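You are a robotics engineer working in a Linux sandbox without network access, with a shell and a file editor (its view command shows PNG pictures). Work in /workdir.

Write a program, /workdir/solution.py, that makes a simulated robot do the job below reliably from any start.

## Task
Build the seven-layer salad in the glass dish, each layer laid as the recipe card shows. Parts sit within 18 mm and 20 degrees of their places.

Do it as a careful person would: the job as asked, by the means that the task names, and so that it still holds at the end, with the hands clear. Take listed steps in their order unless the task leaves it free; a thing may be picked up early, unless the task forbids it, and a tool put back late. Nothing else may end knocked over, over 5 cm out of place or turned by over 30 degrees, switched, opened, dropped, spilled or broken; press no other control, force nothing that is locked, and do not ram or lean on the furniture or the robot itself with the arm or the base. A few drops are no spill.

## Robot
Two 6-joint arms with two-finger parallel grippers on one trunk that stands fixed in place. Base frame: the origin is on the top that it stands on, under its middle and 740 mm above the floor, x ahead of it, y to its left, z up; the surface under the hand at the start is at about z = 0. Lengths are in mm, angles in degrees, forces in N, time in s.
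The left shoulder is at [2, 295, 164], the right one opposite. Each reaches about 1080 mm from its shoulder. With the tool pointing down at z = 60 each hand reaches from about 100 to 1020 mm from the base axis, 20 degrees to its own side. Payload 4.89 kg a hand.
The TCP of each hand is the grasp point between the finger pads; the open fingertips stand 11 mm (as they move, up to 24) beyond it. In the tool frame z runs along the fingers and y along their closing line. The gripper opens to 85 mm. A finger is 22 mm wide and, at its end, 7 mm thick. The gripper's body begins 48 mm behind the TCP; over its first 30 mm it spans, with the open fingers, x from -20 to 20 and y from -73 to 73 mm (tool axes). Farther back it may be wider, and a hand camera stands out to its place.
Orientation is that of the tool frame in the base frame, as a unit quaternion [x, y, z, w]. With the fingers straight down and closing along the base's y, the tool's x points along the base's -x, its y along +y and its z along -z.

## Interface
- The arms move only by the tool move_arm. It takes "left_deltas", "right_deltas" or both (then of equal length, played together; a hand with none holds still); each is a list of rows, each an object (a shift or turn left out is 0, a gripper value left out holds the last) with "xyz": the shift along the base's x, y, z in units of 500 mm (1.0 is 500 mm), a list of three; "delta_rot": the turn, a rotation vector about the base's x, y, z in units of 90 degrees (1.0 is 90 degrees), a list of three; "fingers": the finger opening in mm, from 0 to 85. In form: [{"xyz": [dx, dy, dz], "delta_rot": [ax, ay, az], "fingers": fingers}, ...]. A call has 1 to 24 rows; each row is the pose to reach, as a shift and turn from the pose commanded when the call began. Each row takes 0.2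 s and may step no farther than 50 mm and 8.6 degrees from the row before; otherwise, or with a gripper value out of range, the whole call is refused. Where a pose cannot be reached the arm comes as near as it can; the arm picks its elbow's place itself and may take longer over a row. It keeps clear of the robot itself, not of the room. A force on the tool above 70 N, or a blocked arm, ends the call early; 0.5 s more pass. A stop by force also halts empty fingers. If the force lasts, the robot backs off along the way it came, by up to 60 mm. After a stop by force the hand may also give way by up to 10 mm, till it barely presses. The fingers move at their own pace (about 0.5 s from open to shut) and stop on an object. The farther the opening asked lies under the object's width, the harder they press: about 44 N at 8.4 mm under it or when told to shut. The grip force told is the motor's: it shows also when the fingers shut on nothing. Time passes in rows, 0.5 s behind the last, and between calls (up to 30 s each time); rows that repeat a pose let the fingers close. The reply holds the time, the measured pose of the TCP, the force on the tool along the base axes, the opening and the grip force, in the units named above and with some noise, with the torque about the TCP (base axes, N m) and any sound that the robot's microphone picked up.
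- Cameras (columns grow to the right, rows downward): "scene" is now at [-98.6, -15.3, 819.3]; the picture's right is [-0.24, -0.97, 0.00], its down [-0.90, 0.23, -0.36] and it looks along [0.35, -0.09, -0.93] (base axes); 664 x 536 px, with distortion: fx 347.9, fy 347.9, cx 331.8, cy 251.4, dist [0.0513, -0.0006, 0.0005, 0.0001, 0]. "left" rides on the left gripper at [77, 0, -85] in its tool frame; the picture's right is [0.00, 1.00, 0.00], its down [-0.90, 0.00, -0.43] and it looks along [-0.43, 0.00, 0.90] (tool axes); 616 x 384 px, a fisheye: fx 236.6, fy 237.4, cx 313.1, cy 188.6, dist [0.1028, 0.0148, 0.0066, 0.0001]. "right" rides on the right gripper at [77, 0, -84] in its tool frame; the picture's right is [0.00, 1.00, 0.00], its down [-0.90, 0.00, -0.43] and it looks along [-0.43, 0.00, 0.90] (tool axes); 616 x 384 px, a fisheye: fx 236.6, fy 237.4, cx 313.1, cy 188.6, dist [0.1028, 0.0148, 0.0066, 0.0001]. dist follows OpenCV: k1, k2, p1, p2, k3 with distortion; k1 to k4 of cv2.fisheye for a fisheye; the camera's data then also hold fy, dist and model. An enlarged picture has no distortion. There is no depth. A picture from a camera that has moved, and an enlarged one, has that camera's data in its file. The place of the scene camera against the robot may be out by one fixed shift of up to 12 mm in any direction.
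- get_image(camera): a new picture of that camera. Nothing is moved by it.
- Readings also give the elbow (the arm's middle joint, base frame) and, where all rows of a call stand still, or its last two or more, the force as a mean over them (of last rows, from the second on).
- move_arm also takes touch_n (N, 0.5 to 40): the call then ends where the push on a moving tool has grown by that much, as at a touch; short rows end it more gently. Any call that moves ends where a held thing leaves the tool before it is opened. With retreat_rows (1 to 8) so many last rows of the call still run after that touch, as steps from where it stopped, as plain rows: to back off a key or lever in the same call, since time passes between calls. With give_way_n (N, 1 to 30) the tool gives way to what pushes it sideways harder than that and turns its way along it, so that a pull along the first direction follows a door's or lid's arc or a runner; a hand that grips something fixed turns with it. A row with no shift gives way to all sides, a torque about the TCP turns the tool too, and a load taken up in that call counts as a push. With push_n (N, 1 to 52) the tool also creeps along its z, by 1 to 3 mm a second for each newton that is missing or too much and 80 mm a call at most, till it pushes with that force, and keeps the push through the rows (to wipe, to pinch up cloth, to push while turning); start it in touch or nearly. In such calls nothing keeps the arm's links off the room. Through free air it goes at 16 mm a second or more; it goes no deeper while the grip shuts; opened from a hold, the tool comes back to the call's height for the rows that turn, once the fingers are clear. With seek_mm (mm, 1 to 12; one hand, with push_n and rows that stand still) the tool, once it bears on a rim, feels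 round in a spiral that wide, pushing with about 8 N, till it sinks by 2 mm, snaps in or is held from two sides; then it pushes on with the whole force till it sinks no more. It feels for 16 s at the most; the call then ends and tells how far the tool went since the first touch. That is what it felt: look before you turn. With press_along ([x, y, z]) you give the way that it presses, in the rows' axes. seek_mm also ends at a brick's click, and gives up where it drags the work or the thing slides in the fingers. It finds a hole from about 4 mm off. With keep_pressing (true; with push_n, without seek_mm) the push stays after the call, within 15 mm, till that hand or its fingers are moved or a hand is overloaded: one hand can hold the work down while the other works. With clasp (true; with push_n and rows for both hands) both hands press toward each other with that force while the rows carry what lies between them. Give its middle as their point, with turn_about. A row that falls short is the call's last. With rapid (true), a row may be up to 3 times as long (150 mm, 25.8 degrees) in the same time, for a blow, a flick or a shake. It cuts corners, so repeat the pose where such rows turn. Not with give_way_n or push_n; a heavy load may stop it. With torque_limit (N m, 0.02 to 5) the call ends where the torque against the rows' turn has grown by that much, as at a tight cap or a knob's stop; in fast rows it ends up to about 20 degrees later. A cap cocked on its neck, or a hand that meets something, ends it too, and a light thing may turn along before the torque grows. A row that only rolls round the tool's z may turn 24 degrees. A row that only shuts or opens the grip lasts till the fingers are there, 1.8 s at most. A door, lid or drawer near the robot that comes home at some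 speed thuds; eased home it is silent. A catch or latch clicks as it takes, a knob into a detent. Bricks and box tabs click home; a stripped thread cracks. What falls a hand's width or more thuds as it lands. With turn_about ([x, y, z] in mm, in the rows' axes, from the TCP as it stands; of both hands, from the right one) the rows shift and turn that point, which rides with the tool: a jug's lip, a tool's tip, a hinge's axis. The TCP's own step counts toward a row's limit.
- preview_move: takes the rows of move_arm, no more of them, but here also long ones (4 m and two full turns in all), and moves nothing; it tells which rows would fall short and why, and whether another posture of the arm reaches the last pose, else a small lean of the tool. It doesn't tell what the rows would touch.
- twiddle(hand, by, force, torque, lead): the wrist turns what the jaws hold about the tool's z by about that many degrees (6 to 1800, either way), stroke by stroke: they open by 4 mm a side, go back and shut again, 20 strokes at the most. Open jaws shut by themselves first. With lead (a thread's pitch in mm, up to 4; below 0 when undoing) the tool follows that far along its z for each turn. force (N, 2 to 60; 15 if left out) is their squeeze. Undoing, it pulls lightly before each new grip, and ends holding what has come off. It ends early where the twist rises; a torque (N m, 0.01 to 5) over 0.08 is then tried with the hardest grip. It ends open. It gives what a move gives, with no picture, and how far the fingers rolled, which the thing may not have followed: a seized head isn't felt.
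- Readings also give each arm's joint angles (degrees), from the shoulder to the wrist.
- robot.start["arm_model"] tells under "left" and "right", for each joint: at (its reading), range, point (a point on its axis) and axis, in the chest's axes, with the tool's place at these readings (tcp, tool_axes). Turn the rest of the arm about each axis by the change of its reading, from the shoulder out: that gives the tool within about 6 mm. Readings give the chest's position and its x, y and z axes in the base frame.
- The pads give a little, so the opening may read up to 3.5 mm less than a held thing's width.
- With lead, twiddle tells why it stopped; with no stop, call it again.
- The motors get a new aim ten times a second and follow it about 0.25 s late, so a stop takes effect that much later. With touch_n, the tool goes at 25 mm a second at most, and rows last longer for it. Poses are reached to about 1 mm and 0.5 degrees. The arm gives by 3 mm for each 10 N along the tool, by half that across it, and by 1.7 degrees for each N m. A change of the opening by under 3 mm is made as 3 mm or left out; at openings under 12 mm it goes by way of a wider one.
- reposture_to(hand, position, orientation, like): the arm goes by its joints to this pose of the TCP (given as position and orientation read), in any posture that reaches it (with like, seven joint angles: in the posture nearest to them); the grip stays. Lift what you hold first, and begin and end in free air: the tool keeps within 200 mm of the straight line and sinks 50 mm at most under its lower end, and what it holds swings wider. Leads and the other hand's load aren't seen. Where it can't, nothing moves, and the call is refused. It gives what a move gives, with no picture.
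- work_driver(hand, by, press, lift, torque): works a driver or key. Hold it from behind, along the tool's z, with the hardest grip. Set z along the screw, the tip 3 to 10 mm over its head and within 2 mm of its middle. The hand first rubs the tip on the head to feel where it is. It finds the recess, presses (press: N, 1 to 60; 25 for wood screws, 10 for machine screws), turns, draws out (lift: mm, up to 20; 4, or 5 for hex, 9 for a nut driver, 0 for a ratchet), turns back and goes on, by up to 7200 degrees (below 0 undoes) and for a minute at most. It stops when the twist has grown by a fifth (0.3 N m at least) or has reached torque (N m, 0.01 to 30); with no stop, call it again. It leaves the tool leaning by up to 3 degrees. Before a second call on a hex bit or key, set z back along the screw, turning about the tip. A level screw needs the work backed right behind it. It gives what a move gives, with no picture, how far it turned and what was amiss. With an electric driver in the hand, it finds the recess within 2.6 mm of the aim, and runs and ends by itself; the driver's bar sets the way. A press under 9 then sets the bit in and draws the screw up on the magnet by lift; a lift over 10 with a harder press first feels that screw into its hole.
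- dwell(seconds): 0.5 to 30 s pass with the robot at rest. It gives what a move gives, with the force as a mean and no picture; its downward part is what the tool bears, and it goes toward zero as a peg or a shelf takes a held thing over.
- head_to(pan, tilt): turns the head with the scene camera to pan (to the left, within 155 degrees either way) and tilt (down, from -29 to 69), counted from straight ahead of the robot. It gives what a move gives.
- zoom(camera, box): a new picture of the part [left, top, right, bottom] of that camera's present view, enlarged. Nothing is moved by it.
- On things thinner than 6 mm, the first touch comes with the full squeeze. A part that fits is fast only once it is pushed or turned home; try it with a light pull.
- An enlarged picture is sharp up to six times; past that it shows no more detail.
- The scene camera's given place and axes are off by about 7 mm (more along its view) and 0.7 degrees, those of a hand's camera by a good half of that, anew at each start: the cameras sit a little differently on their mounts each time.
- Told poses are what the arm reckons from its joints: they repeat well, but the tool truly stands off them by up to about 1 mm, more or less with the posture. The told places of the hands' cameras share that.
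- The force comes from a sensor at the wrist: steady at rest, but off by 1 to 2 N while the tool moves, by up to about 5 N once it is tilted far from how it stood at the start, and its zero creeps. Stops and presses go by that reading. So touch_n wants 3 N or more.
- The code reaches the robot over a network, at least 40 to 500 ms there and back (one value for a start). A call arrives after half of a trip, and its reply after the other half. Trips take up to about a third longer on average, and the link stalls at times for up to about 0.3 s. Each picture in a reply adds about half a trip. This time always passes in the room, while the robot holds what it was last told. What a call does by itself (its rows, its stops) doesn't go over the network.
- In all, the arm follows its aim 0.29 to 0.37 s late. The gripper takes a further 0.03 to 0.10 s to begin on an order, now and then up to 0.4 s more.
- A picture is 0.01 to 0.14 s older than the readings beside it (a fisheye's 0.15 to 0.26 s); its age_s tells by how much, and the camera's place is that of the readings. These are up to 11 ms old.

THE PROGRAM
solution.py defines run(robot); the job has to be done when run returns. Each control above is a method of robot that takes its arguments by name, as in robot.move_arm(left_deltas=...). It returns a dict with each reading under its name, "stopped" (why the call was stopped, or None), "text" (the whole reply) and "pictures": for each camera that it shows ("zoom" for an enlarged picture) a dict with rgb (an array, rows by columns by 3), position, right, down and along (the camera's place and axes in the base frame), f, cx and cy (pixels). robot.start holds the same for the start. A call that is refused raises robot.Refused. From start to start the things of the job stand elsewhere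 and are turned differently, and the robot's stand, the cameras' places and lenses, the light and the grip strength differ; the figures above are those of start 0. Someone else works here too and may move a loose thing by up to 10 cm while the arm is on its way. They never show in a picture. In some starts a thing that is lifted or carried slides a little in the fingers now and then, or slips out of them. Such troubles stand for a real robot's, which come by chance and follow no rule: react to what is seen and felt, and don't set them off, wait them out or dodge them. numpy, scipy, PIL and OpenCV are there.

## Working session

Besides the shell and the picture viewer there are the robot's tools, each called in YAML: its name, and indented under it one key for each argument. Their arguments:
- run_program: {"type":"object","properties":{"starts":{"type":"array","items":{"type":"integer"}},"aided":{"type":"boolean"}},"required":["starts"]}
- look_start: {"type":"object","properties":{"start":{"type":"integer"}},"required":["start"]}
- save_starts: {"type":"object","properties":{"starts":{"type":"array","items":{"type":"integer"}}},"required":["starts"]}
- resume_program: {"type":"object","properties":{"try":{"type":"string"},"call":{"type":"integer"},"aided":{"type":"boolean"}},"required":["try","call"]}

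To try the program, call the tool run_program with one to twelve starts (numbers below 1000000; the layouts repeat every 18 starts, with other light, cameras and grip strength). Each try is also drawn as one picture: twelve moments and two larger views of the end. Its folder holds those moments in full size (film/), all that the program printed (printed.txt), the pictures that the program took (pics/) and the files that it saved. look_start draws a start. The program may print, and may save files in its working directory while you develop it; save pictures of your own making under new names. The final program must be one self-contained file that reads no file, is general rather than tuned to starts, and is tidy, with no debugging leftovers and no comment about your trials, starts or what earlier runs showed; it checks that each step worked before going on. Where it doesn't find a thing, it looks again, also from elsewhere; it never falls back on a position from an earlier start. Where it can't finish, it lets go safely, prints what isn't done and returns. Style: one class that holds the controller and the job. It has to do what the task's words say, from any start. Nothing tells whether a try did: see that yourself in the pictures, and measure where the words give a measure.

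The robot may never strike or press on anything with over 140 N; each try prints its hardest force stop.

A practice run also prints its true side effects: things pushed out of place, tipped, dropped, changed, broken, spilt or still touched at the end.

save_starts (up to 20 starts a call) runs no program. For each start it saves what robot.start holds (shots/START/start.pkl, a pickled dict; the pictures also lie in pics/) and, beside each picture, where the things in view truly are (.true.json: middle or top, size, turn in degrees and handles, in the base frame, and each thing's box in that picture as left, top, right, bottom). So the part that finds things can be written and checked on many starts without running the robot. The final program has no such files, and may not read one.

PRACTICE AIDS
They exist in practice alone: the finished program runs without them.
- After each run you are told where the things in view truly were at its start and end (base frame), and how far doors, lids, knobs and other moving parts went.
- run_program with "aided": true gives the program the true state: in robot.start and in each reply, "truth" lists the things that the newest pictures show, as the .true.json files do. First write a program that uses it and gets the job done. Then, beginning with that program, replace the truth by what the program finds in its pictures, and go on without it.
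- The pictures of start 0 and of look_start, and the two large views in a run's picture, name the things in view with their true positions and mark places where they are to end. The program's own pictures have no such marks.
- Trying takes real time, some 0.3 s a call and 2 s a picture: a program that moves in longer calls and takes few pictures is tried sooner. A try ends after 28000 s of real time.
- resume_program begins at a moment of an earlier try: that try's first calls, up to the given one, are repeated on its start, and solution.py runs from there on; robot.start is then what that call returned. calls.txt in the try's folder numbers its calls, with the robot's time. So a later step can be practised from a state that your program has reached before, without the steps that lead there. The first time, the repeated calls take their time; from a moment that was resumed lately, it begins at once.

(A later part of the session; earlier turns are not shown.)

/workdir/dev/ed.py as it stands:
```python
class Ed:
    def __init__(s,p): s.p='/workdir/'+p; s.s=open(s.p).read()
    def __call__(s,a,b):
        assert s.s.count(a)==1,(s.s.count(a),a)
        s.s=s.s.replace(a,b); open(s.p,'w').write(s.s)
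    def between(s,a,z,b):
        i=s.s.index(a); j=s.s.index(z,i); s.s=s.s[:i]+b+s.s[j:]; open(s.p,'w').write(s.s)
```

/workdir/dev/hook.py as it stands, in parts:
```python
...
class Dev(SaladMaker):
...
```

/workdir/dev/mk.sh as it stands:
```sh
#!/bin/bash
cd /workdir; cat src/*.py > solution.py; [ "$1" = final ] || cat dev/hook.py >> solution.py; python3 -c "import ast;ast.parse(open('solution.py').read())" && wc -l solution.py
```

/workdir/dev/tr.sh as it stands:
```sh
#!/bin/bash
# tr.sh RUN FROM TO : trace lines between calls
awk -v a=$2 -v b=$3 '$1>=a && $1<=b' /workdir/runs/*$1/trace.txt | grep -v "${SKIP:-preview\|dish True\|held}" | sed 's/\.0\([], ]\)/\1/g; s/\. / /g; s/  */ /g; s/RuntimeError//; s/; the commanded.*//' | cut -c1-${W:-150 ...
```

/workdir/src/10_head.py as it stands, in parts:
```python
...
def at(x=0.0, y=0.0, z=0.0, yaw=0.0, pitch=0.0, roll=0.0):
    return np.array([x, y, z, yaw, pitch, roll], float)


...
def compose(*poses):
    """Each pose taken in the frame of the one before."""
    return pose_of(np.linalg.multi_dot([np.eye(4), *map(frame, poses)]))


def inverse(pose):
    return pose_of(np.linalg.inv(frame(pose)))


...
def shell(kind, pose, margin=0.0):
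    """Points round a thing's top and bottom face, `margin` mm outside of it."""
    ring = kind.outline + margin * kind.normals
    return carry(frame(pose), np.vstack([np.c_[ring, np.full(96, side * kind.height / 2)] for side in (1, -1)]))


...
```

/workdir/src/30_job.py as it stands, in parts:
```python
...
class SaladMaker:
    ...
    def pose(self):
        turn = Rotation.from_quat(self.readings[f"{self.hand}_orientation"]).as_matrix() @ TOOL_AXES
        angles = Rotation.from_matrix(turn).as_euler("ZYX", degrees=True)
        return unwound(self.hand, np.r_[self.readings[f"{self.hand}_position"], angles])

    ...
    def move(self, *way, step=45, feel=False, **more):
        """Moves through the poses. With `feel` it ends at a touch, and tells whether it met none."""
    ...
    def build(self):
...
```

View /workdir/runs/025_start1048/film.png

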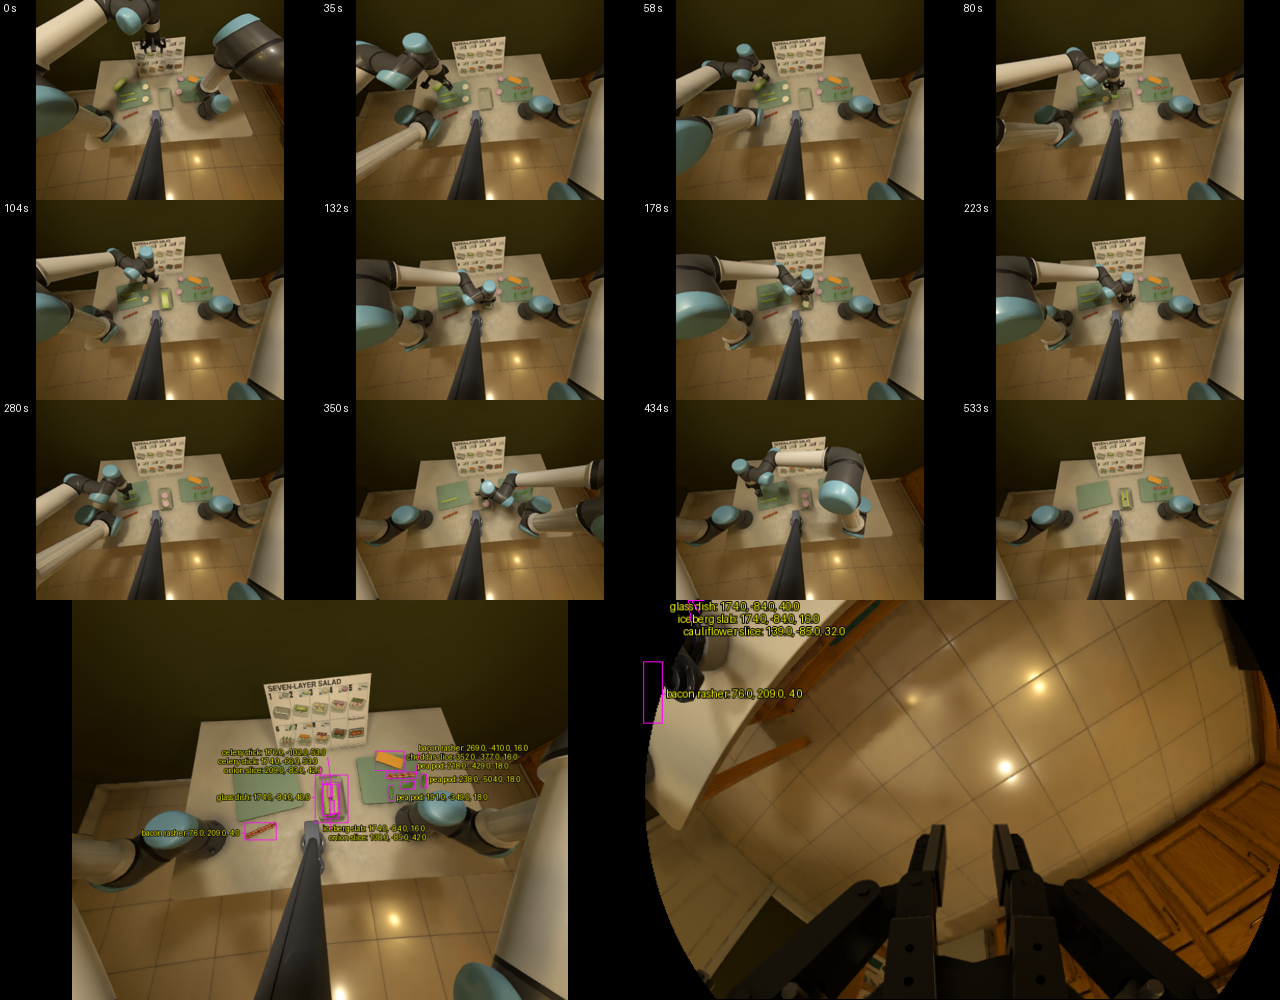

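```bash
cd /workdir/dev; python3 - <<'E'
from ed import Ed
e=Ed('src/30_job.py')
e('''0, 9 - grip.kind.height / 2 - finger_reach''','''0, 13 - grip.kind.height / 2 - finger_reach''')
e('''            pose = compose(place, inverse(self.held.pose))
''','''            pose = compose(place + at(z=3), inverse(self.held.pose))
''')
e('''        self.move(pose + at(z=1), step=4, feel=True)''','''        self.move(pose, step=4, feel=True)''')
E
grep "== bacon" ../runs/024_start1061/trace.txt; cat > ../tmp/s.py <<'E'
def test(d,robot):
    for p in d.loose: p.setbacks=[]
    Dev.clear_table=lambda s:None; d.build()
E
python3 rs.py 024_start1061 490 ../tmp/s.py
```

```text
 451   670 == bacon right [ 324.7 -222.6   16.    86.5    0.    -0. ]
 481   709 == bacon right [181.9 474.9   4.  -87.1   0.   -0. ]
 841   850 == bacon left [182.6 474.9   4.  -86.7   0.   -0. ]
 891   893 == bacon left [177.9 553.1   4.  -85.7   0.    0. ]
1414 solution.py
resume at call 488 plan
```

```bash
cd /workdir/dev; python3 rs.py 024_start1061 481 ../tmp/s.py
```

```text
1414 solution.py
resume at call 481 inspect
```

resume_program:
  try: "024_start1061"
  call: 481
  aided: true

```text
start 1061: the program ran to its end; ended at 944 s after 435 calls; force stops 0; side effects: salad bacon2 is still touched; picture: runs/026_start1061/film.png
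truly, at the start (base frame, mm): glass dish middle [281.0, 115.0, 40.0], turned -90.0 degrees; iceberg slab middle [411.0, 480.0, 22.0], turned 64.0 degrees; cauliflower slice middle [354.0, 280.0, 18.0], turned -106.0 degrees; cauliflower slice middle [237.0, 289.0, 18.0], turned 164.0 degrees; onion slice middle [395.0, -91.0, 17.0], turned -95.0 degrees; onion slice middle [311.0, -97.0, 17.0], turned 63.0 degrees; celery stick middle [323.0, 418.0, 18.0], turned -88.0 degrees; celery stick middle [253.0, 409.0, 18.0], turned -91.0 degrees; pea pod middle [251.0, -157.0, 18.0], turned -101.0 degrees; pea pod middle [248.0, -297.0, 18.0], turned -37.0 degrees; pea pod middle [320.0, -15.0, 6.0], turned -94.0 degrees; cheddar slice middle [437.0, -236.0, 15.0], turned -13.0 degrees; bacon rasher middle [324.0, -223.0, 16.0], turned -94.0 degrees; bacon rasher middle [182.0, 474.0, 4.0], turned 94.0 degrees; recipe card middle [595.0, 89.0, 133.0], turned -90.0 degrees; prep board middle [317.0, 369.0, 6.0], turned -87.0 degrees
truly, at the end (base frame, mm): glass dish middle [281.0, 115.0, 40.0], turned -90.0 degrees; iceberg slab middle [281.0, 115.0, 16.0], turned 90.0 degrees; cauliflower slice middle [278.0, 80.0, 32.0], turned -46.0 degrees; onion slice middle [280.0, 78.0, 42.0], turned -95.0 degrees; celery stick middle [263.0, 115.0, 53.0], turned -90.0 degrees; celery stick middle [299.0, 115.0, 53.0], turned -90.0 degrees; cheddar slice middle [281.0, 114.0, 74.0], turned -91.0 degrees; bacon rasher middle [263.0, 115.0, 82.0], turned -90.0 degrees; bacon rasher middle [-428.0, 254.0, 281.0], turned -146.0 degrees
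Setback: the right hand has no free grip on the bacon.
Setback: the left arm fell short.
Setback: the left arm fell short.
Setback: the left arm fell short.
Setback: the left arm fell short.
Setback: the left arm fell short.
Setback: the left arm fell short.
Setback: the left arm fell short.
Setback: the left arm fell short.
Setback: the left arm fell short.
Setback: the left arm fell short.
Setback: the left arm fell short.
Setback: the left arm fell short.
Setback: the left arm fell short.
Setback: the left arm fell short.
Setback: the left arm fell short.
Setback: the left arm fell short.
Not done: the bacon layer and those above it.
Setback: the left arm fell short.
```

```bash
cd /workdir/dev; SKIP="dish True\|preview" W=170 ./tr.sh 026_start1061 0 9000
```

```text
 0 0 == bacon right [181.9 474.9 4 -87.1 0 -0 ]
 7 718 inspect True at [182.6 475 4 -86.6 0 -0 ] ERR [ 0.6 1 -0 ] yaw -0.6 tilt 0/0
 25 718 plan4 none 1.0s
 243 718 SHOVE False bacon [182.6 475 4 -86.6] by [0 0 0 0.] ERR [ 0.6 1 -0 ] yaw -0.6 tilt 0/0
 261 718 plan1.5 none 1.1s
 279 718 plan0 none 1.1s
 279 718 SETBACK ('the right hand has no free grip on the bacon')
 283 823 == bacon left [182.6 475 4 -86.6 0 -0 ]
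 291 834 inspect True at [184.1 473 4 -85.8 0 -0 ] ERR [ 2.1 -1 0 ] yaw 0.2 tilt 0/0
 294 834 plan4 none 0.3s
 321 852 move: stopped in row 10 (left hand): the force on the tool changed by as much as was asked
 321 858 MOVED bacon rasher [183, 474, 4] 94 0 -> [177, 539, 4] 95 0 tcp [188.2 473.7 32 ] -> [182.6 552.8 31.8]
 323 860 SHOVE True bacon [184.1 473 4 -85.8] by [-5.8 79.8 0 0 ] ERR [ 1.3 13.8 0 ] yaw -0.8 tilt 0/0
 324 862 == bacon left [178.3 552.8 4 -85.8 0 0 ]
 330 868 inspect True at [178.5 538 4 -84.8 0 -0 ] ERR [ 1.5 -1 0 ] yaw 0.2 tilt 0/0
 337 868 plan4 [177.9 544.3 27.5 95.2 38 0 ] hold [ 9.5 0 -22.4 -180 38 0 ] open 41 0.3s
 342 883 fingers 17.9-> 19.9 9.7 [-0.8, -1.4, 0.8] z 27.0
 345 887 held [ 9.5 0 -22.4 -180 38 0 ] sup 0.37 w 19.9 f 9.2 ERR [ 0.5 -2.2 -1.6] yaw 0 tilt 0/24 m 0.41
 349 887 PUT DOWN [360 303.6 42.5 -90 38 -0 ]
 350 890 move: None ["left hand out of reach, approached as far as the arm can: row 2 (row 2: the arm would meet the robot's body; short by 8 mm and 0 degrees"] {'left_co
 350 890 SETBACK ('the left arm fell short')
 354 890 PUT DOWN [360 303.6 42.5 -90 38 -0 ]
 355 892 move: None ["left hand out of reach, approached as far as the arm can: row 1 (row 1: the arm would meet the robot's body; short by 12 mm and 0 degree"] {'left_co
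 355 892 SETBACK ('the left arm fell short')
 359 892 PUT DOWN [360 303.6 42.5 -90 38 -0 ]
 360 895 move: None ["left hand out of reach, approached as far as the arm can: row 1 (row 1: the arm would meet the robot's body; short by 12 mm and 0 degree"] {'left_co
 360 895 SETBACK ('the left arm fell short')
 364 895 PUT DOWN [360 303.6 42.5 -90 38 -0 ]
 365 898 move: None ["left hand out of reach, approached as far as the arm can: row 1 (row 1: the arm would meet the robot's body; short by 12 mm and 0 degree"] {'left_co
 365 898 SETBACK ('the left arm fell short')
 369 898 PUT DOWN [360 303.6 42.5 -90 38 -0 ]
 370 900 move: None ["left hand out of reach, approached as far as the arm can: row 1 (row 1: the arm would meet the robot's body; short by 12 mm and 0 degree"] {'left_co
 370 900 SETBACK ('the left arm fell short')
 374 900 PUT DOWN [360 303.6 42.5 -90 38 -0 ]
 375 903 move: None ["left hand out of reach, approached as far as the arm can: row 1 (row 1: the arm would meet the robot's body; short by 12 mm and 0 degree"] {'left_co
 375 903 SETBACK ('the left arm fell short')
 379 903 PUT DOWN [360 303.6 42.5 -90 38 -0 ]
 380 905 move: None ["left hand out of reach, approached as far as the arm can: row 1 (row 1: the arm would meet the robot's body; short by 12 mm and 0 degree"] {'left_co
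 380 905 SETBACK ('the left arm fell short')
 384 905 PUT DOWN [360 303.6 42.5 -90 38 -0 ]
 385 908 move: None ["left hand out of reach, approached as far as the arm can: row 1 (row 1: the arm would meet the robot's body; short by 12 mm and 0 degree"] {'left_co
 385 908 SETBACK ('the left arm fell short')
 389 908 PUT DOWN [360 303.6 42.5 -90 38 -0 ]
 390 910 move: None ["left hand out of reach, approached as far as the arm can: row 1 (row 1: the arm would meet the robot's body; short by 12 mm and 0 degree"] {'left_co
 390 910 SETBACK ('the left arm fell short')
 394 910 PUT DOWN [360 303.6 42.5 -90 38 -0 ]
 395 913 move: None ["left hand out of reach, approached as far as the arm can: row 1 (row 1: the arm would meet the robot's body; short by 12 mm and 0 degree"] {'left_co
 395 913 SETBACK ('the left arm fell short')
 399 913 PUT DOWN [360 303.6 42.5 -90 38 -0 ]
 400 916 move: None ["left hand out of reach, approached as far as the arm can: row 1 (row 1: the arm would meet the robot's body; short by 12 mm and 0 degree"] {'left_co
 400 916 SETBACK ('the left arm fell short')
 404 916 PUT DOWN [360 303.6 42.5 -90 38 -0 ]
 405 918 move: None ["left hand out of reach, approached as far as the arm can: row 1 (row 1: the arm would meet the robot's body; short by 12 mm and 0 degree"] {'left_co
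 405 918 SETBACK ('the left arm fell short')
 409 918 PUT DOWN [360 303.6 42.5 -90 38 -0 ]
 410 921 move: None ["left hand out of reach, approached as far as the arm can: row 1 (row 1: the arm would meet the robot's body; short by 12 mm and 0 degree"] {'left_co
 410 921 SETBACK ('the left arm fell short')
 414 921 PUT DOWN [360 303.6 42.5 -90 38 -0 ]
 415 923 move: None ["left hand out of reach, approached as far as the arm can: row 1 (row 1: the arm would meet the robot's body; short by 12 mm and 0 degree"] {'left_co
 415 923 SETBACK ('the left arm fell short')
 419 923 PUT DOWN [360 303.6 42.5 -90 38 -0 ]
 420 926 move: None ["left hand out of reach, approached as far as the arm can: row 1 (row 1: the arm would meet the robot's body; short by 12 mm and 0 degree"] {'left_co
 420 926 SETBACK ('the left arm fell short')
 424 926 PUT DOWN [360 303.6 42.5 -90 38 -0 ]
 425 928 move: None ["left hand out of reach, approached as far as the arm can: row 1 (row 1: the arm would meet the robot's body; short by 12 mm and 0 degree"] {'left_co
 425 928 SETBACK ('the left arm fell short')
 429 928 PUT DOWN [360 303.6 42.5 -90 38 -0 ]
 430 931 move: None ["left hand out of reach, approached as far as the arm can: row 1 (row 1: the arm would meet the robot's body; short by 12 mm and 0 degree"] {'left_co
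 430 931 SETBACK ('the left arm fell short')
```

```bash
cd /workdir/dev; python3 - <<'E'
from ed import Ed
e=Ed('src/30_job.py')
e('''        self.move(self.pose() + at(z=max(0, 180 - self.pose()[2])), step=20)
''','')
e('''            points = np.vstack([points, shell(self.held.kind, self.held.pose)])
''','''            sunk = [shell(self.held.kind, self.held.pose - at(z=sag)) for sag in (0, 25)]  # it may hang askew
            points = np.vstack([points, *sunk])
''')
e('''at(z=max(0, 150 - pose[2])) for pose in (start, goal))''','''at(z=max(0, 160 - pose[2])) for pose in (start, goal))''')
E
python3 rs.py 024_start1061 841 ../tmp/s.py
```

```text
1414 solution.py
resume at call 841 inspect
```

resume_program:
  try: "024_start1061"
  call: 841
  aided: true

```text
start 1061: the program ran to its end; ended at 1042 s after 210 calls; force stops 0; side effects: none; picture: runs/027_start1061/film.png
truly, at the start (base frame, mm): glass dish middle [281.0, 115.0, 40.0], turned -90.0 degrees; iceberg slab middle [411.0, 480.0, 22.0], turned 64.0 degrees; cauliflower slice middle [354.0, 280.0, 18.0], turned -106.0 degrees; cauliflower slice middle [237.0, 289.0, 18.0], turned 164.0 degrees; onion slice middle [395.0, -91.0, 17.0], turned -95.0 degrees; onion slice middle [311.0, -97.0, 17.0], turned 63.0 degrees; celery stick middle [323.0, 418.0, 18.0], turned -88.0 degrees; celery stick middle [253.0, 409.0, 18.0], turned -91.0 degrees; pea pod middle [251.0, -157.0, 18.0], turned -101.0 degrees; pea pod middle [248.0, -297.0, 18.0], turned -37.0 degrees; pea pod middle [320.0, -15.0, 6.0], turned -94.0 degrees; cheddar slice middle [437.0, -236.0, 15.0], turned -13.0 degrees; bacon rasher middle [324.0, -223.0, 16.0], turned -94.0 degrees; bacon rasher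 middle [182.0, 474.0, 4.0], turned 94.0 degrees; recipe card middle [595.0, 89.0, 133.0], turned -90.0 degrees; prep board middle [317.0, 369.0, 6.0], turned -87.0 degrees
truly, at the end (base frame, mm): glass dish middle [281.0, 115.0, 40.0], turned -90.0 degrees; iceberg slab middle [281.0, 115.0, 16.0], turned 90.0 degrees; cauliflower slice middle [278.0, 80.0, 32.0], turned -46.0 degrees; onion slice middle [280.0, 78.0, 42.0], turned -95.0 degrees; celery stick middle [263.0, 115.0, 53.0], turned -90.0 degrees; celery stick middle [299.0, 115.0, 53.0], turned -90.0 degrees; pea pod middle [281.0, 72.0, 64.0], turned -91.0 degrees; pea pod middle [280.0, 115.0, 64.0], turned -90.0 degrees; pea pod middle [281.0, 156.0, 64.0], turned -90.0 degrees; cheddar slice middle [281.0, 114.0, 74.0], turned -91.0 degrees; bacon rasher middle [263.0, 115.0, 82.0], turned -91.0 degrees; bacon rasher middle [299.0, 114.0, 82.0], turned -90.0 degrees
Setback: the right hand has no free grip on the bacon.
```

```bash
cd /workdir/dev; SKIP="dish True\|preview" W=170 ./tr.sh 027_start1061 0 9000 | head -40
```

```text
 3 859 == bacon right [182.6 474.9 4 -86.7 0 -0 ]
 9 868 inspect True at [182.5 475 4 -86.7 0 -0 ] ERR [ 0.5 1 -0 ] yaw -0.7 tilt 0/0
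 27 868 plan4 none 0.9s
 84 868 SHOVE False bacon [182.5 475 4 -86.7] by [0 0 0 0.] ERR [ 0.5 1 -0 ] yaw -0.7 tilt 0/0
 102 868 plan1.5 none 1.0s
 120 868 plan0 none 1.0s
 120 868 SETBACK ('the right hand has no free grip on the bacon')
 124 920 == bacon left [182.5 475 4 -86.7 0 -0 ]
 132 930 inspect True at [184 472.9 4 -85.7 0 -0 ] ERR [ 2 -1.1 0 ] yaw 0.3 tilt 0/0
 132 930 plan4 none 0.2s
 147 944 move: stopped in row 9 (left hand): the force on the tool changed by as much as was asked
 147 950 MOVED bacon rasher [182, 474, 4] 94 0 -> [175, 538, 4] 95 0 tcp [188.1 473.3 31.9] -> [181.4 552.7 32 ]
 149 952 SHOVE True bacon [184 472.9 4 -85.7] by [-6 79.8 0 0 ] ERR [ 3 15.7 0 ] yaw -0.7 tilt 0/0
 150 954 == bacon left [178 552.7 4 -85.7 0 0 ]
 156 960 inspect True at [176.5 535.8 4 -84.9 0 -0 ] ERR [ 1.5 -1.2 -0 ] yaw 0.1 tilt 0/0
 157 960 plan4 [176 542.1 27.5 95.1 38 0 ] hold [ 9.5 -0 -22.4 180 38 0 ] open 41 0.0s
 162 972 fingers 17.9-> 19.9 7.2 [0, -1, 1] z 27.9
 165 977 held [ 9.5 -0 -22.4 180 38 0 ] sup 0.34 w 19.9 f 10 ERR [-0.1 -2.6 -0.5] yaw -0.1 tilt 0/25 m 0.43
 169 977 PUT DOWN [360 303.6 42.5 -90 38 0 ]
 175 993 fingers 25.5-> 25.4 0.1 [1.5, 0.6, 1.5] z 42.8
 177 997 == bacon left [360.4 310.1 16 90.4 0 0 ]
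 183 1002 inspect True at [360.9 307.5 16 90.9 0 -0 ] ERR [ 0.9 -0.5 0 ] yaw -0.1 tilt 0/0
 184 1002 plan4 [360.9 307.5 37.9 -89.1 0 0 ] hold [ 0 -0 -21.9 180 0 0 ] open 41 0.1s
 189 1012 fingers 17.9-> 19.9 10.5 [-0.2, -0.3, 0.2] z 37.1
 192 1015 held [ 0 -0 -21.9 180 0 0 ] sup 0.61 w 19.9 f 10.3 ERR [ 0.2 -0.8 1.4] yaw -0 tilt 0/0 m 0.86
 196 1019 held [ 0 -0 -21.9 180 0 0 ] sup 0.49 w 19.9 f 10.7 ERR [ 0.1 -0.1 2.1] yaw -0.3 tilt 0/0 m 0.71
 200 1025 held [ 0 -0 -21.9 180 0 0 ] sup 0.56 w 19.9 f 9.7 ERR [-0.3 -0.5 1.8] yaw -0.5 tilt 0/0 m 0.85
 202 1029 fingers 25.5-> 25.4 0.1 [-0.1, 0.5, 0.6] z 104.9
 207 1034 laid [ 0.6 -17.1 -179.9] ERR [ 0.6 -0.9 0 ] yaw 0.6 tilt 0/0
 207 1034 laid [ 0.3 18.9 -179.6] ERR [ 0.6 -0.1 0 ] yaw -0.2 tilt 0/0
```

```bash
cd /workdir; dev/mk.sh
```

```text
1414 solution.py
```

run_program:
  starts: [1055,1056,1057,1058,1059,1060,1062,1063,1064,1065,1066,1067]
  aided: true

```text
start 1055: the program ran to its end; ended at 645 s after 497 calls; force stops 0; side effects: none; picture: runs/028_start1055/film.png
truly, at the start (base frame, mm): glass dish middle [251.0, -81.0, 40.0], turned -26.0 degrees; iceberg slab middle [438.0, 242.0, 22.0], turned -28.0 degrees; cauliflower slice middle [402.0, 107.0, 18.0], turned -20.0 degrees; cauliflower slice middle [267.0, 78.0, 18.0], turned -125.0 degrees; onion slice middle [366.0, -250.0, 17.0], turned -46.0 degrees; onion slice middle [227.0, -253.0, 17.0], turned 58.0 degrees; celery stick middle [328.0, 218.0, 18.0], turned -91.0 degrees; celery stick middle [235.0, 225.0, 18.0], turned -61.0 degrees; pea pod middle [245.0, -323.0, 18.0], turned -98.0 degrees; pea pod middle [328.0, -479.0, 18.0], turned 108.0 degrees; pea pod middle [253.0, -375.0, 18.0], turned -126.0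 degrees; cheddar slice middle [396.0, -386.0, 16.0], turned -93.0 degrees; bacon rasher middle [322.0, -384.0, 16.0], turned -91.0 degrees; bacon rasher middle [146.0, 239.0, 4.0], turned -106.0 degrees; recipe card middle [595.0, -50.0, 133.0], turned -91.0 degrees; prep board middle [317.0, -339.0, 6.0], turned -92.0 degrees
truly, at the end (base frame, mm): glass dish middle [251.0, -81.0, 40.0], turned -26.0 degrees; iceberg slab middle [252.0, -81.0, 16.0], turned -26.0 degrees; cauliflower slice middle [218.0, -65.0, 32.0], turned -27.0 degrees; cauliflower slice middle [286.0, -97.0, 32.0], turned -26.0 degrees; onion slice middle [220.0, -66.0, 42.0], turned -51.0 degrees; onion slice middle [282.0, -97.0, 42.0], turned 32.0 degrees; celery stick middle [243.0, -97.0, 53.0], turned -26.0 degrees; celery stick middle [259.0, -65.0, 53.0], turned -26.0 degrees; pea pod middle [214.0, -64.0, 64.0], turned -26.0 degrees; pea pod middle [289.0, -100.0, 64.0], turned -26.0 degrees; cheddar slice middle [251.0, -81.0, 74.0], turned -26.0 degrees; bacon rasher middle [258.0, -66.0, 82.0], turned -25.0 degrees; bacon rasher middle [244.0, -98.0, 82.0], turned -25.0 degrees
Setback: the cauliflower is no longer where it was seen.
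Setback: the celery slipped out.
Setback: the pea pod slipped out.

start 1056: the program ran to its end; ended at 550 s after 433 calls; force stops 0; side effects: none; picture: runs/028_start1056/film.png
truly, at the start (base frame, mm): glass dish middle [251.0, -85.0, 40.0], turned 8.0 degrees; iceberg slab middle [431.0, 208.0, 22.0], turned 167.0 degrees; cauliflower slice middle [350.0, 75.0, 18.0], turned 86.0 degrees; cauliflower slice middle [255.0, 50.0, 18.0], turned 59.0 degrees; onion slice middle [432.0, -233.0, 17.0], turned 64.0 degrees; onion slice middle [300.0, -225.0, 17.0], turned -102.0 degrees; celery stick middle [320.0, 318.0, 17.0], turned 100.0 degrees; celery stick middle [273.0, 212.0, 18.0], turned -89.0 degrees; pea pod middle [246.0, -346.0, 18.0], turned -96.0 degrees; pea pod middle [246.0, -400.0, 18.0], turned -88.0 degrees; pea pod middle [322.0, -426.0, 18.0], turned 176.0 degrees; cheddar slice middle [441.0, -390.0, 15.0], turned -33.0 degrees; bacon rasher middle [337.0, -305.0, 16.0], turned -1.0 degrees; bacon rasher middle [91.0, 154.0, 4.0], turned 58.0 degrees; recipe card middle [586.0, -72.0, 133.0], turned -89.0 degrees; prep board middle [319.0, -360.0, 6.0], turned -90.0 degrees
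truly, at the end (base frame, mm): glass dish middle [251.0, -85.0, 40.0], turned 8.0 degrees; iceberg slab middle [252.0, -84.0, 16.0], turned -172.0 degrees; cauliflower slice middle [217.0, -89.0, 32.0], turned 7.0 degrees; onion slice middle [286.0, -79.0, 42.0], turned 73.0 degrees; onion slice middle [215.0, -90.0, 42.0], turned -94.0 degrees; celery stick middle [250.0, -66.0, 53.0], turned -172.0 degrees; celery stick middle [254.0, -102.0, 53.0], turned -172.0 degrees; pea pod middle [209.0, -90.0, 64.0], turned 8.0 degrees; pea pod middle [293.0, -79.0, 64.0], turned 8.0 degrees; pea pod middle [252.0, -84.0, 64.0], turned 8.0 degrees; cheddar slice middle [252.0, -85.0, 74.0], turned 8.0 degrees; bacon rasher middle [248.0, -68.0, 82.0], turned 8.0 degrees; bacon rasher middle [254.0, -103.0, 82.0], turned 8.0 degrees

start 1057: the program ran to its end; ended at 589 s after 508 calls; force stops 0; side effects: none; picture: runs/028_start1057/film.png
truly, at the start (base frame, mm): glass dish middle [346.0, -66.0, 40.0], turned -88.0 degrees; iceberg slab middle [415.0, 313.0, 22.0], turned 9.0 degrees; cauliflower slice middle [404.0, 116.0, 18.0], turned 74.0 degrees; cauliflower slice middle [285.0, 125.0, 18.0], turned 9.0 degrees; onion slice middle [405.0, -234.0, 17.0], turned 174.0 degrees; onion slice middle [225.0, -276.0, 17.0], turned -21.0 degrees; celery stick middle [318.0, 242.0, 18.0], turned -85.0 degrees; celery stick middle [264.0, 231.0, 18.0], turned -83.0 degrees; pea pod middle [259.0, -367.0, 18.0], turned 38.0 degrees; pea pod middle [281.0, -523.0, 6.0], turned -85.0 degrees; pea pod middle [367.0, -499.0, 18.0], turned -97.0 degrees; cheddar slice middle [437.0, -389.0, 16.0], turned -129.0 degrees; bacon rasher middle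 [325.0, -405.0, 16.0], turned -89.0 degrees; bacon rasher middle [170.0, 304.0, 13.0], turned -153.0 degrees; recipe card middle [565.0, -85.0, 133.0], turned -93.0 degrees; prep board middle [319.0, -360.0, 6.0], turned -90.0 degrees
truly, at the end (base frame, mm): glass dish middle [346.0, -66.0, 40.0], turned -88.0 degrees; iceberg slab middle [346.0, -68.0, 16.0], turned 92.0 degrees; cauliflower slice middle [347.0, -104.0, 32.0], turned -90.0 degrees; cauliflower slice middle [346.0, -31.0, 32.0], turned -83.0 degrees; onion slice middle [346.0, -103.0, 42.0], turned 176.0 degrees; onion slice middle [343.0, -31.0, 42.0], turned -19.0 degrees; celery stick middle [328.0, -67.0, 53.0], turned -88.0 degrees; celery stick middle [364.0, -63.0, 53.0], turned -88.0 degrees; pea pod middle [348.0, -108.0, 64.0], turned -88.0 degrees; pea pod middle [346.0, -66.0, 64.0], turned -88.0 degrees; pea pod middle [345.0, -24.0, 64.0], turned -88.0 degrees; cheddar slice middle [344.0, -68.0, 74.0], turned -88.0 degrees; bacon rasher middle [328.0, -66.0, 82.0], turned -88.0 degrees; bacon rasher middle [364.0, -67.0, 82.0], turned -88.0 degrees

start 1058: the program ran to its end; ended at 620 s after 549 calls; force stops 0; side effects: none; picture: runs/028_start1058/film.png
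truly, at the start (base frame, mm): glass dish middle [237.0, -38.0, 40.0], turned -86.0 degrees; iceberg slab middle [392.0, 275.0, 21.0], turned 26.0 degrees; cauliflower slice middle [335.0, 128.0, 18.0], turned -70.0 degrees; cauliflower slice middle [241.0, 135.0, 18.0], turned 48.0 degrees; onion slice middle [339.0, -187.0, 17.0], turned -163.0 degrees; onion slice middle [175.0, -216.0, 17.0], turned -177.0 degrees; celery stick middle [183.0, 304.0, 18.0], turned 91.0 degrees; celery stick middle [223.0, 262.0, 18.0], turned -89.0 degrees; pea pod middle [181.0, -284.0, 18.0], turned -75.0 degrees; pea pod middle [196.0, -350.0, 18.0], turned -88.0 degrees; pea pod middle [226.0, -432.0, 18.0], turned -167.0 degrees; cheddar slice middle [352.0, -313.0, 16.0], turned 72.0 degrees; bacon rasher middle [275.0, -355.0, 16.0], turned -89.0 degrees; bacon rasher middle [-32.0, 135.0, 4.0], turned 118.0 degrees; recipe card middle [519.0, -59.0, 133.0], turned -90.0 degrees; prep board middle [269.0, -310.0, 6.0], turned -90.0 degrees
truly, at the end (base frame, mm): glass dish middle [237.0, -38.0, 40.0], turned -86.0 degrees; iceberg slab middle [239.0, -38.0, 16.0], turned 93.0 degrees; cauliflower slice middle [241.0, -74.0, 32.0], turned -88.0 degrees; cauliflower slice middle [235.0, -3.0, 32.0], turned -88.0 degrees; celery stick middle [255.0, -37.0, 53.0], turned 94.0 degrees; celery stick middle [220.0, -40.0, 53.0], turned -86.0 degrees; pea pod middle [232.0, 6.0, 64.0], turned -86.0 degrees; pea pod middle [243.0, -82.0, 64.0], turned -86.0 degrees; pea pod middle [234.0, -37.0, 64.0], turned -86.0 degrees; cheddar slice middle [235.0, -37.0, 74.0], turned 94.0 degrees; bacon rasher middle [255.0, -36.0, 82.0], turned -86.0 degrees; bacon rasher middle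 [219.0, -38.0, 82.0], turned 94.0 degrees
Setback: the cauliflower does not go down into the dish.

start 1059: the program ran to its end; ended at 632 s after 476 calls; force stops 0; side effects: none; picture: runs/028_start1059/film.png
truly, at the start (base frame, mm): glass dish middle [260.0, -48.0, 40.0], turned 0.0 degrees; iceberg slab middle [388.0, 312.0, 21.0], turned -12.0 degrees; cauliflower slice middle [301.0, 83.0, 18.0], turned 48.0 degrees; cauliflower slice middle [391.0, 192.0, 15.0], turned -129.0 degrees; onion slice middle [338.0, -193.0, 17.0], turned -116.0 degrees; onion slice middle [245.0, -239.0, 17.0], turned 9.0 degrees; celery stick middle [230.0, 348.0, 6.0], turned 1.0 degrees; celery stick middle [219.0, 233.0, 18.0], turned -89.0 degrees; pea pod middle [202.0, -310.0, 18.0], turned -90.0 degrees; pea pod middle [208.0, -364.0, 18.0], turned -82.0 degrees; pea pod middle [204.0, -429.0, 18.0], turned -50.0 degrees; cheddar slice middle [361.0, -353.0, 16.0], turned -85.0 degrees; bacon rasher middle [292.0, -429.0, 16.0], turned 104.0 degrees; bacon rasher middle [124.0, 245.0, 12.0], turned -18.0 degrees; recipe card middle [547.0, -31.0, 133.0], turned -89.0 degrees; prep board middle [276.0, -317.0, 6.0], turned -84.0 degrees
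truly, at the end (base frame, mm): glass dish middle [260.0, -48.0, 40.0], turned 0.0 degrees; iceberg slab middle [260.0, -48.0, 16.0], turned 0.0 degrees; cauliflower slice middle [225.0, -48.0, 32.0], turned -2.0 degrees; cauliflower slice middle [296.0, -48.0, 32.0], turned -3.0 degrees; onion slice middle [225.0, -48.0, 42.0], turned -115.0 degrees; celery stick middle [260.0, -29.0, 53.0], turned 0.0 degrees; celery stick middle [261.0, -65.0, 53.0], turned 0.0 degrees; pea pod middle [219.0, -48.0, 64.0], turned 0.0 degrees; pea pod middle [303.0, -49.0, 64.0], turned 0.0 degrees; pea pod middle [261.0, -48.0, 64.0], turned 0.0 degrees; cheddar slice middle [263.0, -47.0, 74.0], turned 0.0 degrees; bacon rasher middle [262.0, -30.0, 82.0], turned 180.0 degrees; bacon rasher middle [261.0, -66.0, 82.0], turned 0.0 degrees
Setback: the onion is no longer where it was seen.

start 1060: the program ran to its end; ended at 587 s after 496 calls; force stops 0; side effects: none; picture: runs/028_start1060/film.png
truly, at the start (base frame, mm): glass dish middle [236.0, -106.0, 40.0], turned -88.0 degrees; iceberg slab middle [401.0, 215.0, 22.0], turned -89.0 degrees; cauliflower slice middle [376.0, 46.0, 18.0], turned -169.0 degrees; cauliflower slice middle [267.0, 78.0, 18.0], turned -125.0 degrees; onion slice middle [356.0, -236.0, 17.0], turned 88.0 degrees; onion slice middle [275.0, -276.0, 17.0], turned 56.0 degrees; celery stick middle [328.0, 218.0, 18.0], turned -91.0 degrees; celery stick middle [273.0, 212.0, 18.0], turned -89.0 degrees; pea pod middle [260.0, -342.0, 18.0], turned 102.0 degrees; pea pod middle [323.0, -527.0, 6.0], turned 83.0 degrees; pea pod middle [226.0, -473.0, 18.0], turned 83.0 degrees; cheddar slice middle [442.0, -480.0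, 15.0], turned 1.0 degrees; bacon rasher middle [325.0, -405.0, 16.0], turned -89.0 degrees; bacon rasher middle [120.0, 204.0, 4.0], turned 150.0 degrees; recipe card middle [566.0, -32.0, 133.0], turned -87.0 degrees; prep board middle [319.0, -360.0, 6.0], turned -90.0 degrees
truly, at the end (base frame, mm): glass dish middle [236.0, -106.0, 40.0], turned -88.0 degrees; iceberg slab middle [236.0, -107.0, 16.0], turned -89.0 degrees; cauliflower slice middle [235.0, -71.0, 32.0], turned -90.0 degrees; cauliflower slice middle [237.0, -142.0, 32.0], turned -89.0 degrees; onion slice middle [234.0, -70.0, 42.0], turned 90.0 degrees; onion slice middle [237.0, -142.0, 42.0], turned 57.0 degrees; celery stick middle [218.0, -106.0, 53.0], turned -88.0 degrees; celery stick middle [254.0, -106.0, 53.0], turned -88.0 degrees; pea pod middle [237.0, -148.0, 64.0], turned -88.0 degrees; pea pod middle [234.0, -64.0, 64.0], turned -88.0 degrees; pea pod middle [236.0, -106.0, 64.0], turned -88.0 degrees; cheddar slice middle [239.0, -106.0, 74.0], turned -88.0 degrees; bacon rasher middle [254.0, -106.0, 82.0], turned -89.0 degrees; bacon rasher middle [217.0, -106.0, 82.0], turned 92.0 degrees
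Setback: the left arm fell short.
Setback: the pea pod cannot be brought to the dish.

start 1062: the program ran to its end; ended at 517 s after 433 calls; force stops 0; side effects: none; picture: runs/028_start1062/film.png
truly, at the start (base frame, mm): glass dish middle [295.0, -99.0, 40.0], turned 160.0 degrees; iceberg slab middle [421.0, 281.0, 22.0], turned -70.0 degrees; cauliflower slice middle [370.0, 52.0, 18.0], turned 67.0 degrees; cauliflower slice middle [271.0, 56.0, 18.0], turned -111.0 degrees; onion slice middle [422.0, -232.0, 17.0], turned 1.0 degrees; onion slice middle [261.0, -249.0, 17.0], turned 60.0 degrees; celery stick middle [315.0, 193.0, 18.0], turned -91.0 degrees; celery stick middle [274.0, 277.0, 18.0], turned -89.0 degrees; pea pod middle [401.0, -441.0, 18.0], turned 177.0 degrees; pea pod middle [236.0, -374.0, 18.0], turned -57.0 degrees; pea pod middle [244.0, -458.0, 18.0], turned -80.0 degrees; cheddar slice middle [416.0, -329.0, 16.0], turned 160.0 degrees; bacon rasher middle [323.0, -410.0, 16.0], turned -89.0 degrees; bacon rasher middle [167.0, 154.0, 12.0], turned -172.0 degrees; prep board middle [318.0, -365.0, 6.0], turned -90.0 degrees; recipe card middle [587.0, -51.0, 133.0], turned -94.0 degrees
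truly, at the end (base frame, mm): glass dish middle [295.0, -99.0, 40.0], turned 160.0 degrees; iceberg slab middle [296.0, -99.0, 16.0], turned -19.0 degrees; cauliflower slice middle [262.0, -87.0, 32.0], turned -20.0 degrees; onion slice middle [329.0, -111.0, 42.0], turned 12.0 degrees; onion slice middle [263.0, -85.0, 42.0], turned 37.0 degrees; celery stick middle [290.0, -116.0, 53.0], turned -20.0 degrees; celery stick middle [302.0, -82.0, 53.0], turned -20.0 degrees; pea pod middle [256.0, -83.0, 64.0], turned -20.0 degrees; pea pod middle [335.0, -113.0, 64.0], turned -20.0 degrees; pea pod middle [296.0, -98.0, 64.0], turned -20.0 degrees; cheddar slice middle [296.0, -100.0, 74.0], turned 162.0 degrees; bacon rasher middle [302.0, -82.0, 82.0], turned -20.0 degrees; bacon rasher middle [290.0, -115.0, 82.0], turned 160.0 degrees
Setback: the onion slipped out.
Setback: the cheddar slipped out.

start 1063: the program ran to its end; ended at 686 s after 485 calls; force stops 0; side effects: none; picture: runs/028_start1063/film.png
truly, at the start (base frame, mm): glass dish middle [230.0, 125.0, 40.0], turned -29.0 degrees; iceberg slab middle [405.0, 488.0, 21.0], turned 85.0 degrees; cauliflower slice middle [368.0, 291.0, 18.0], turned -98.0 degrees; cauliflower slice middle [303.0, 387.0, 18.0], turned 90.0 degrees; onion slice middle [395.0, -123.0, 17.0], turned -36.0 degrees; onion slice middle [264.0, -47.0, 17.0], turned -106.0 degrees; celery stick middle [306.0, 507.0, 18.0], turned -84.0 degrees; celery stick middle [242.0, 453.0, 18.0], turned -84.0 degrees; pea pod middle [299.0, -116.0, 18.0], turned -73.0 degrees; pea pod middle [243.0, -146.0, 18.0], turned -179.0 degrees; pea pod middle [245.0, -248.0, 18.0], turned -80.0 degrees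; cheddar slice middle [359.0, -227.0, 16.0], turned -171.0 degrees; bacon rasher middle [318.0, -302.0, 12.0], turned 172.0 degrees; bacon rasher middle [162.0, 287.0, 13.0], turned 5.0 degrees; recipe card middle [569.0, 130.0, 133.0], turned -96.0 degrees; prep board middle [318.0, -154.0, 6.0], turned -90.0 degrees
truly, at the end (base frame, mm): glass dish middle [230.0, 125.0, 40.0], turned -29.0 degrees; iceberg slab middle [231.0, 125.0, 16.0], turned 150.0 degrees; cauliflower slice middle [199.0, 143.0, 32.0], turned -32.0 degrees; cauliflower slice middle [261.0, 107.0, 32.0], turned -31.0 degrees; onion slice middle [200.0, 143.0, 42.0], turned -136.0 degrees; celery stick middle [222.0, 110.0, 53.0], turned -30.0 degrees; celery stick middle [239.0, 141.0, 53.0], turned -30.0 degrees; pea pod middle [193.0, 147.0, 64.0], turned -30.0 degrees; pea pod middle [267.0, 105.0, 64.0], turned -30.0 degrees; pea pod middle [229.0, 125.0, 64.0], turned -29.0 degrees; cheddar slice middle [229.0, 125.0, 74.0], turned 151.0 degrees; bacon rasher middle [221.0, 111.0, 82.0], turned 150.0 degrees; bacon rasher middle [239.0, 141.0, 82.0], turned -30.0 degrees
Setback: the lettuce slipped out.

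start 1064: the program ran to its end; ended at 616 s after 453 calls; force stops 0; side effects: none; picture: runs/028_start1064/film.png
truly, at the start (base frame, mm): glass dish middle [342.0, 22.0, 40.0], turned -177.0 degrees; iceberg slab middle [431.0, 341.0, 22.0], turned 51.0 degrees; cauliflower slice middle [383.0, 153.0, 18.0], turned -34.0 degrees; cauliflower slice middle [246.0, 135.0, 18.0], turned 13.0 degrees; onion slice middle [402.0, -127.0, 17.0], turned -160.0 degrees; onion slice middle [309.0, -136.0, 17.0], turned -21.0 degrees; celery stick middle [324.0, 314.0, 18.0], turned -90.0 degrees; celery stick middle [269.0, 306.0, 18.0], turned -88.0 degrees; pea pod middle [238.0, -250.0, 18.0], turned -92.0 degrees; pea pod middle [242.0, -304.0, 18.0], turned -84.0 degrees; pea pod middle [246.0, -358.0, 18.0], turned -76.0 degrees; cheddar slice middle [432.0, -281.0, 15.0], turned -76.0 degrees; bacon rasher middle [332.0, -403.0, 15.0], turned -87.0 degrees; bacon rasher middle [101.0, 133.0, 4.0], turned -149.0 degrees; recipe card middle [587.0, -10.0, 133.0], turned -90.0 degrees; prep board middle [316.0, 265.0, 6.0], turned -89.0 degrees
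truly, at the end (base frame, mm): glass dish middle [341.0, 22.0, 40.0], turned -177.0 degrees; iceberg slab middle [341.0, 23.0, 16.0], turned 3.0 degrees; cauliflower slice middle [378.0, 24.0, 32.0], turned 2.0 degrees; cauliflower slice middle [306.0, 20.0, 32.0], turned 4.0 degrees; onion slice middle [377.0, 24.0, 42.0], turned -157.0 degrees; onion slice middle [306.0, 20.0, 42.0], turned -17.0 degrees; celery stick middle [344.0, 4.0, 53.0], turned -176.0 degrees; celery stick middle [341.0, 40.0, 53.0], turned -176.0 degrees; pea pod middle [299.0, 19.0, 64.0], turned 3.0 degrees; pea pod middle [382.0, 24.0, 64.0], turned 4.0 degrees; pea pod middle [341.0, 21.0, 64.0], turned 4.0 degrees; cheddar slice middle [342.0, 24.0, 74.0], turned 3.0 degrees; bacon rasher middle [340.0, 39.0, 82.0], turned -177.0 degrees; bacon rasher middle [343.0, 3.0, 82.0], turned -177.0 degrees
Setback: the celery is no longer where it was seen.

start 1065: the program ran to its end; ended at 566 s after 441 calls; force stops 0; side effects: none; picture: runs/028_start1065/film.png
truly, at the start (base frame, mm): glass dish middle [289.0, 5.0, 40.0], turned -90.0 degrees; iceberg slab middle [437.0, 331.0, 22.0], turned -32.0 degrees; cauliflower slice middle [384.0, 150.0, 18.0], turned 159.0 degrees; cauliflower slice middle [289.0, 153.0, 18.0], turned -161.0 degrees; onion slice middle [441.0, -191.0, 14.0], turned -78.0 degrees; onion slice middle [330.0, -154.0, 17.0], turned 65.0 degrees; celery stick middle [328.0, 318.0, 18.0], turned -91.0 degrees; celery stick middle [273.0, 312.0, 18.0], turned -89.0 degrees; pea pod middle [226.0, -389.0, 18.0], turned 71.0 degrees; pea pod middle [245.0, -297.0, 18.0], turned -89.0 degrees; pea pod middle [270.0, -219.0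, 18.0], turned -3.0 degrees; cheddar slice middle [437.0, -322.0, 15.0], turned -112.0 degrees; bacon rasher middle [324.0, -304.0, 16.0], turned -90.0 degrees; bacon rasher middle [89.0, 158.0, 4.0], turned 105.0 degrees; recipe card middle [593.0, -11.0, 133.0], turned -92.0 degrees; prep board middle [319.0, -258.0, 6.0], turned -91.0 degrees
truly, at the end (base frame, mm): glass dish middle [289.0, 5.0, 40.0], turned -90.0 degrees; iceberg slab middle [288.0, 5.0, 16.0], turned -90.0 degrees; cauliflower slice middle [289.0, 39.0, 32.0], turned -91.0 degrees; cauliflower slice middle [289.0, -31.0, 32.0], turned -89.0 degrees; onion slice middle [288.0, -31.0, 42.0], turned -77.0 degrees; onion slice middle [289.0, 41.0, 42.0], turned 106.0 degrees; celery stick middle [272.0, 3.0, 53.0], turned -90.0 degrees; celery stick middle [307.0, 4.0, 53.0], turned -90.0 degrees; pea pod middle [290.0, 5.0, 64.0], turned -90.0 degrees; pea pod middle [288.0, -37.0, 64.0], turned -91.0 degrees; pea pod middle [290.0, 46.0, 64.0], turned -90.0 degrees; cheddar slice middle [286.0, 3.0, 74.0], turned -90.0 degrees; bacon rasher middle [307.0, 4.0, 82.0], turned -90.0 degrees; bacon rasher middle [271.0, 3.0, 82.0], turned 90.0 degrees

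start 1066: the program ran to its end; ended at 598 s after 472 calls; force stops 0; side effects: none; picture: runs/028_start1066/film.png
truly, at the start (base frame, mm): glass dish middle [174.0, -84.0, 40.0], turned 1.0 degrees; iceberg slab middle [355.0, 306.0, 21.0], turned 147.0 degrees; cauliflower slice middle [313.0, 80.0, 18.0], turned 156.0 degrees; cauliflower slice middle [198.0, 82.0, 18.0], turned -52.0 degrees; onion slice middle [373.0, -252.0, 17.0], turned -122.0 degrees; onion slice middle [247.0, -214.0, 13.0], turned -18.0 degrees; celery stick middle [253.0, 235.0, 18.0], turned -81.0 degrees; celery stick middle [200.0, 220.0, 18.0], turned -79.0 degrees; pea pod middle [191.0, -349.0, 18.0], turned -97.0 degrees; pea pod middle [218.0, -429.0, 18.0], turned 20.0 degrees; pea pod middle [238.0, -504.0, 18.0], turned 63.0 degrees; cheddar slice middle [352.0, -377.0, 16.0], turned -118.0 degrees; bacon rasher middle [269.0, -410.0, 16.0], turned -90.0 degrees; bacon rasher middle [76.0, 209.0, 4.0], turned 110.0 degrees; recipe card middle [537.0, -70.0, 133.0], turned -86.0 degrees
truly, at the end (base frame, mm): glass dish middle [174.0, -84.0, 40.0], turned 1.0 degrees; iceberg slab middle [173.0, -84.0, 16.0], turned -179.0 degrees; cauliflower slice middle [138.0, -85.0, 32.0], turned -1.0 degrees; onion slice middle [138.0, -85.0, 42.0], turned 23.0 degrees; celery stick middle [174.0, -102.0, 53.0], turned 2.0 degrees; celery stick middle [175.0, -66.0, 53.0], turned 1.0 degrees; pea pod middle [132.0, -85.0, 64.0], turned 1.0 degrees; pea pod middle [216.0, -84.0, 64.0], turned 1.0 degrees; pea pod middle [174.0, -84.0, 64.0], turned 1.0 degrees; cheddar slice middle [175.0, -85.0, 74.0], turned -179.0 degrees; bacon rasher middle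 [175.0, -66.0, 82.0], turned -179.0 degrees; bacon rasher middle [175.0, -102.0, 82.0], turned -179.0 degrees

start 1067: the program ran to its end; ended at 627 s after 469 calls; force stops 0; side effects: none; picture: runs/028_start1067/film.png
truly, at the start (base frame, mm): glass dish middle [292.0, -61.0, 40.0], turned 15.0 degrees; iceberg slab middle [439.0, 307.0, 22.0], turned 82.0 degrees; cauliflower slice middle [429.0, 73.0, 18.0], turned 50.0 degrees; cauliflower slice middle [241.0, 93.0, 18.0], turned -104.0 degrees; onion slice middle [402.0, -239.0, 17.0], turned -67.0 degrees; onion slice middle [265.0, -278.0, 17.0], turned 141.0 degrees; celery stick middle [351.0, 118.0, 18.0], turned -94.0 degrees; celery stick middle [266.0, 229.0, 18.0], turned 75.0 degrees; pea pod middle [256.0, -345.0, 18.0], turned -102.0 degrees; pea pod middle [416.0, -378.0, 18.0], turned 15.0 degrees; pea pod middle [262.0, -483.0, 18.0], turned -8.0 degrees; cheddar slice middle [419.0, -491.0, 16.0], turned 145.0 degrees; bacon rasher middle [329.0, -412.0, 16.0], turned -95.0 degrees; bacon rasher middle [49.0, 250.0, 4.0], turned -52.0 degrees; recipe card middle [594.0, -39.0, 133.0], turned -92.0 degrees; prep board middle [327.0, 184.0, 6.0], turned -91.0 degrees
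truly, at the end (base frame, mm): glass dish middle [292.0, -61.0, 40.0], turned 15.0 degrees; iceberg slab middle [292.0, -61.0, 16.0], turned 15.0 degrees; cauliflower slice middle [257.0, -70.0, 32.0], turned 14.0 degrees; onion slice middle [257.0, -70.0, 42.0], turned 155.0 degrees; celery stick middle [296.0, -78.0, 53.0], turned -165.0 degrees; celery stick middle [286.0, -44.0, 53.0], turned 15.0 degrees; pea pod middle [332.0, -50.0, 64.0], turned 15.0 degrees; pea pod middle [251.0, -74.0, 64.0], turned 15.0 degrees; pea pod middle [290.0, -61.0, 64.0], turned 15.0 degrees; cheddar slice middle [292.0, -59.0, 74.0], turned -165.0 degrees; bacon rasher middle [285.0, -42.0, 82.0], turned -165.0 degrees; bacon rasher middle [296.0, -78.0, 82.0], turned 15.0 degrees
Setback: the cheddar slipped out.
```

```bash
cd /workdir/dev; python3 fin.py 028
```

```text
028_start1055 497
028_start1056 433
028_start1057 508 pea 2:[0, 0, 180]
028_start1058 549
028_start1059 476
028_start1060 496 pea 0:[1, 0, 180]
028_start1062 433
028_start1063 485
028_start1064 453
028_start1065 441
028_start1066 472
028_start1067 469
```

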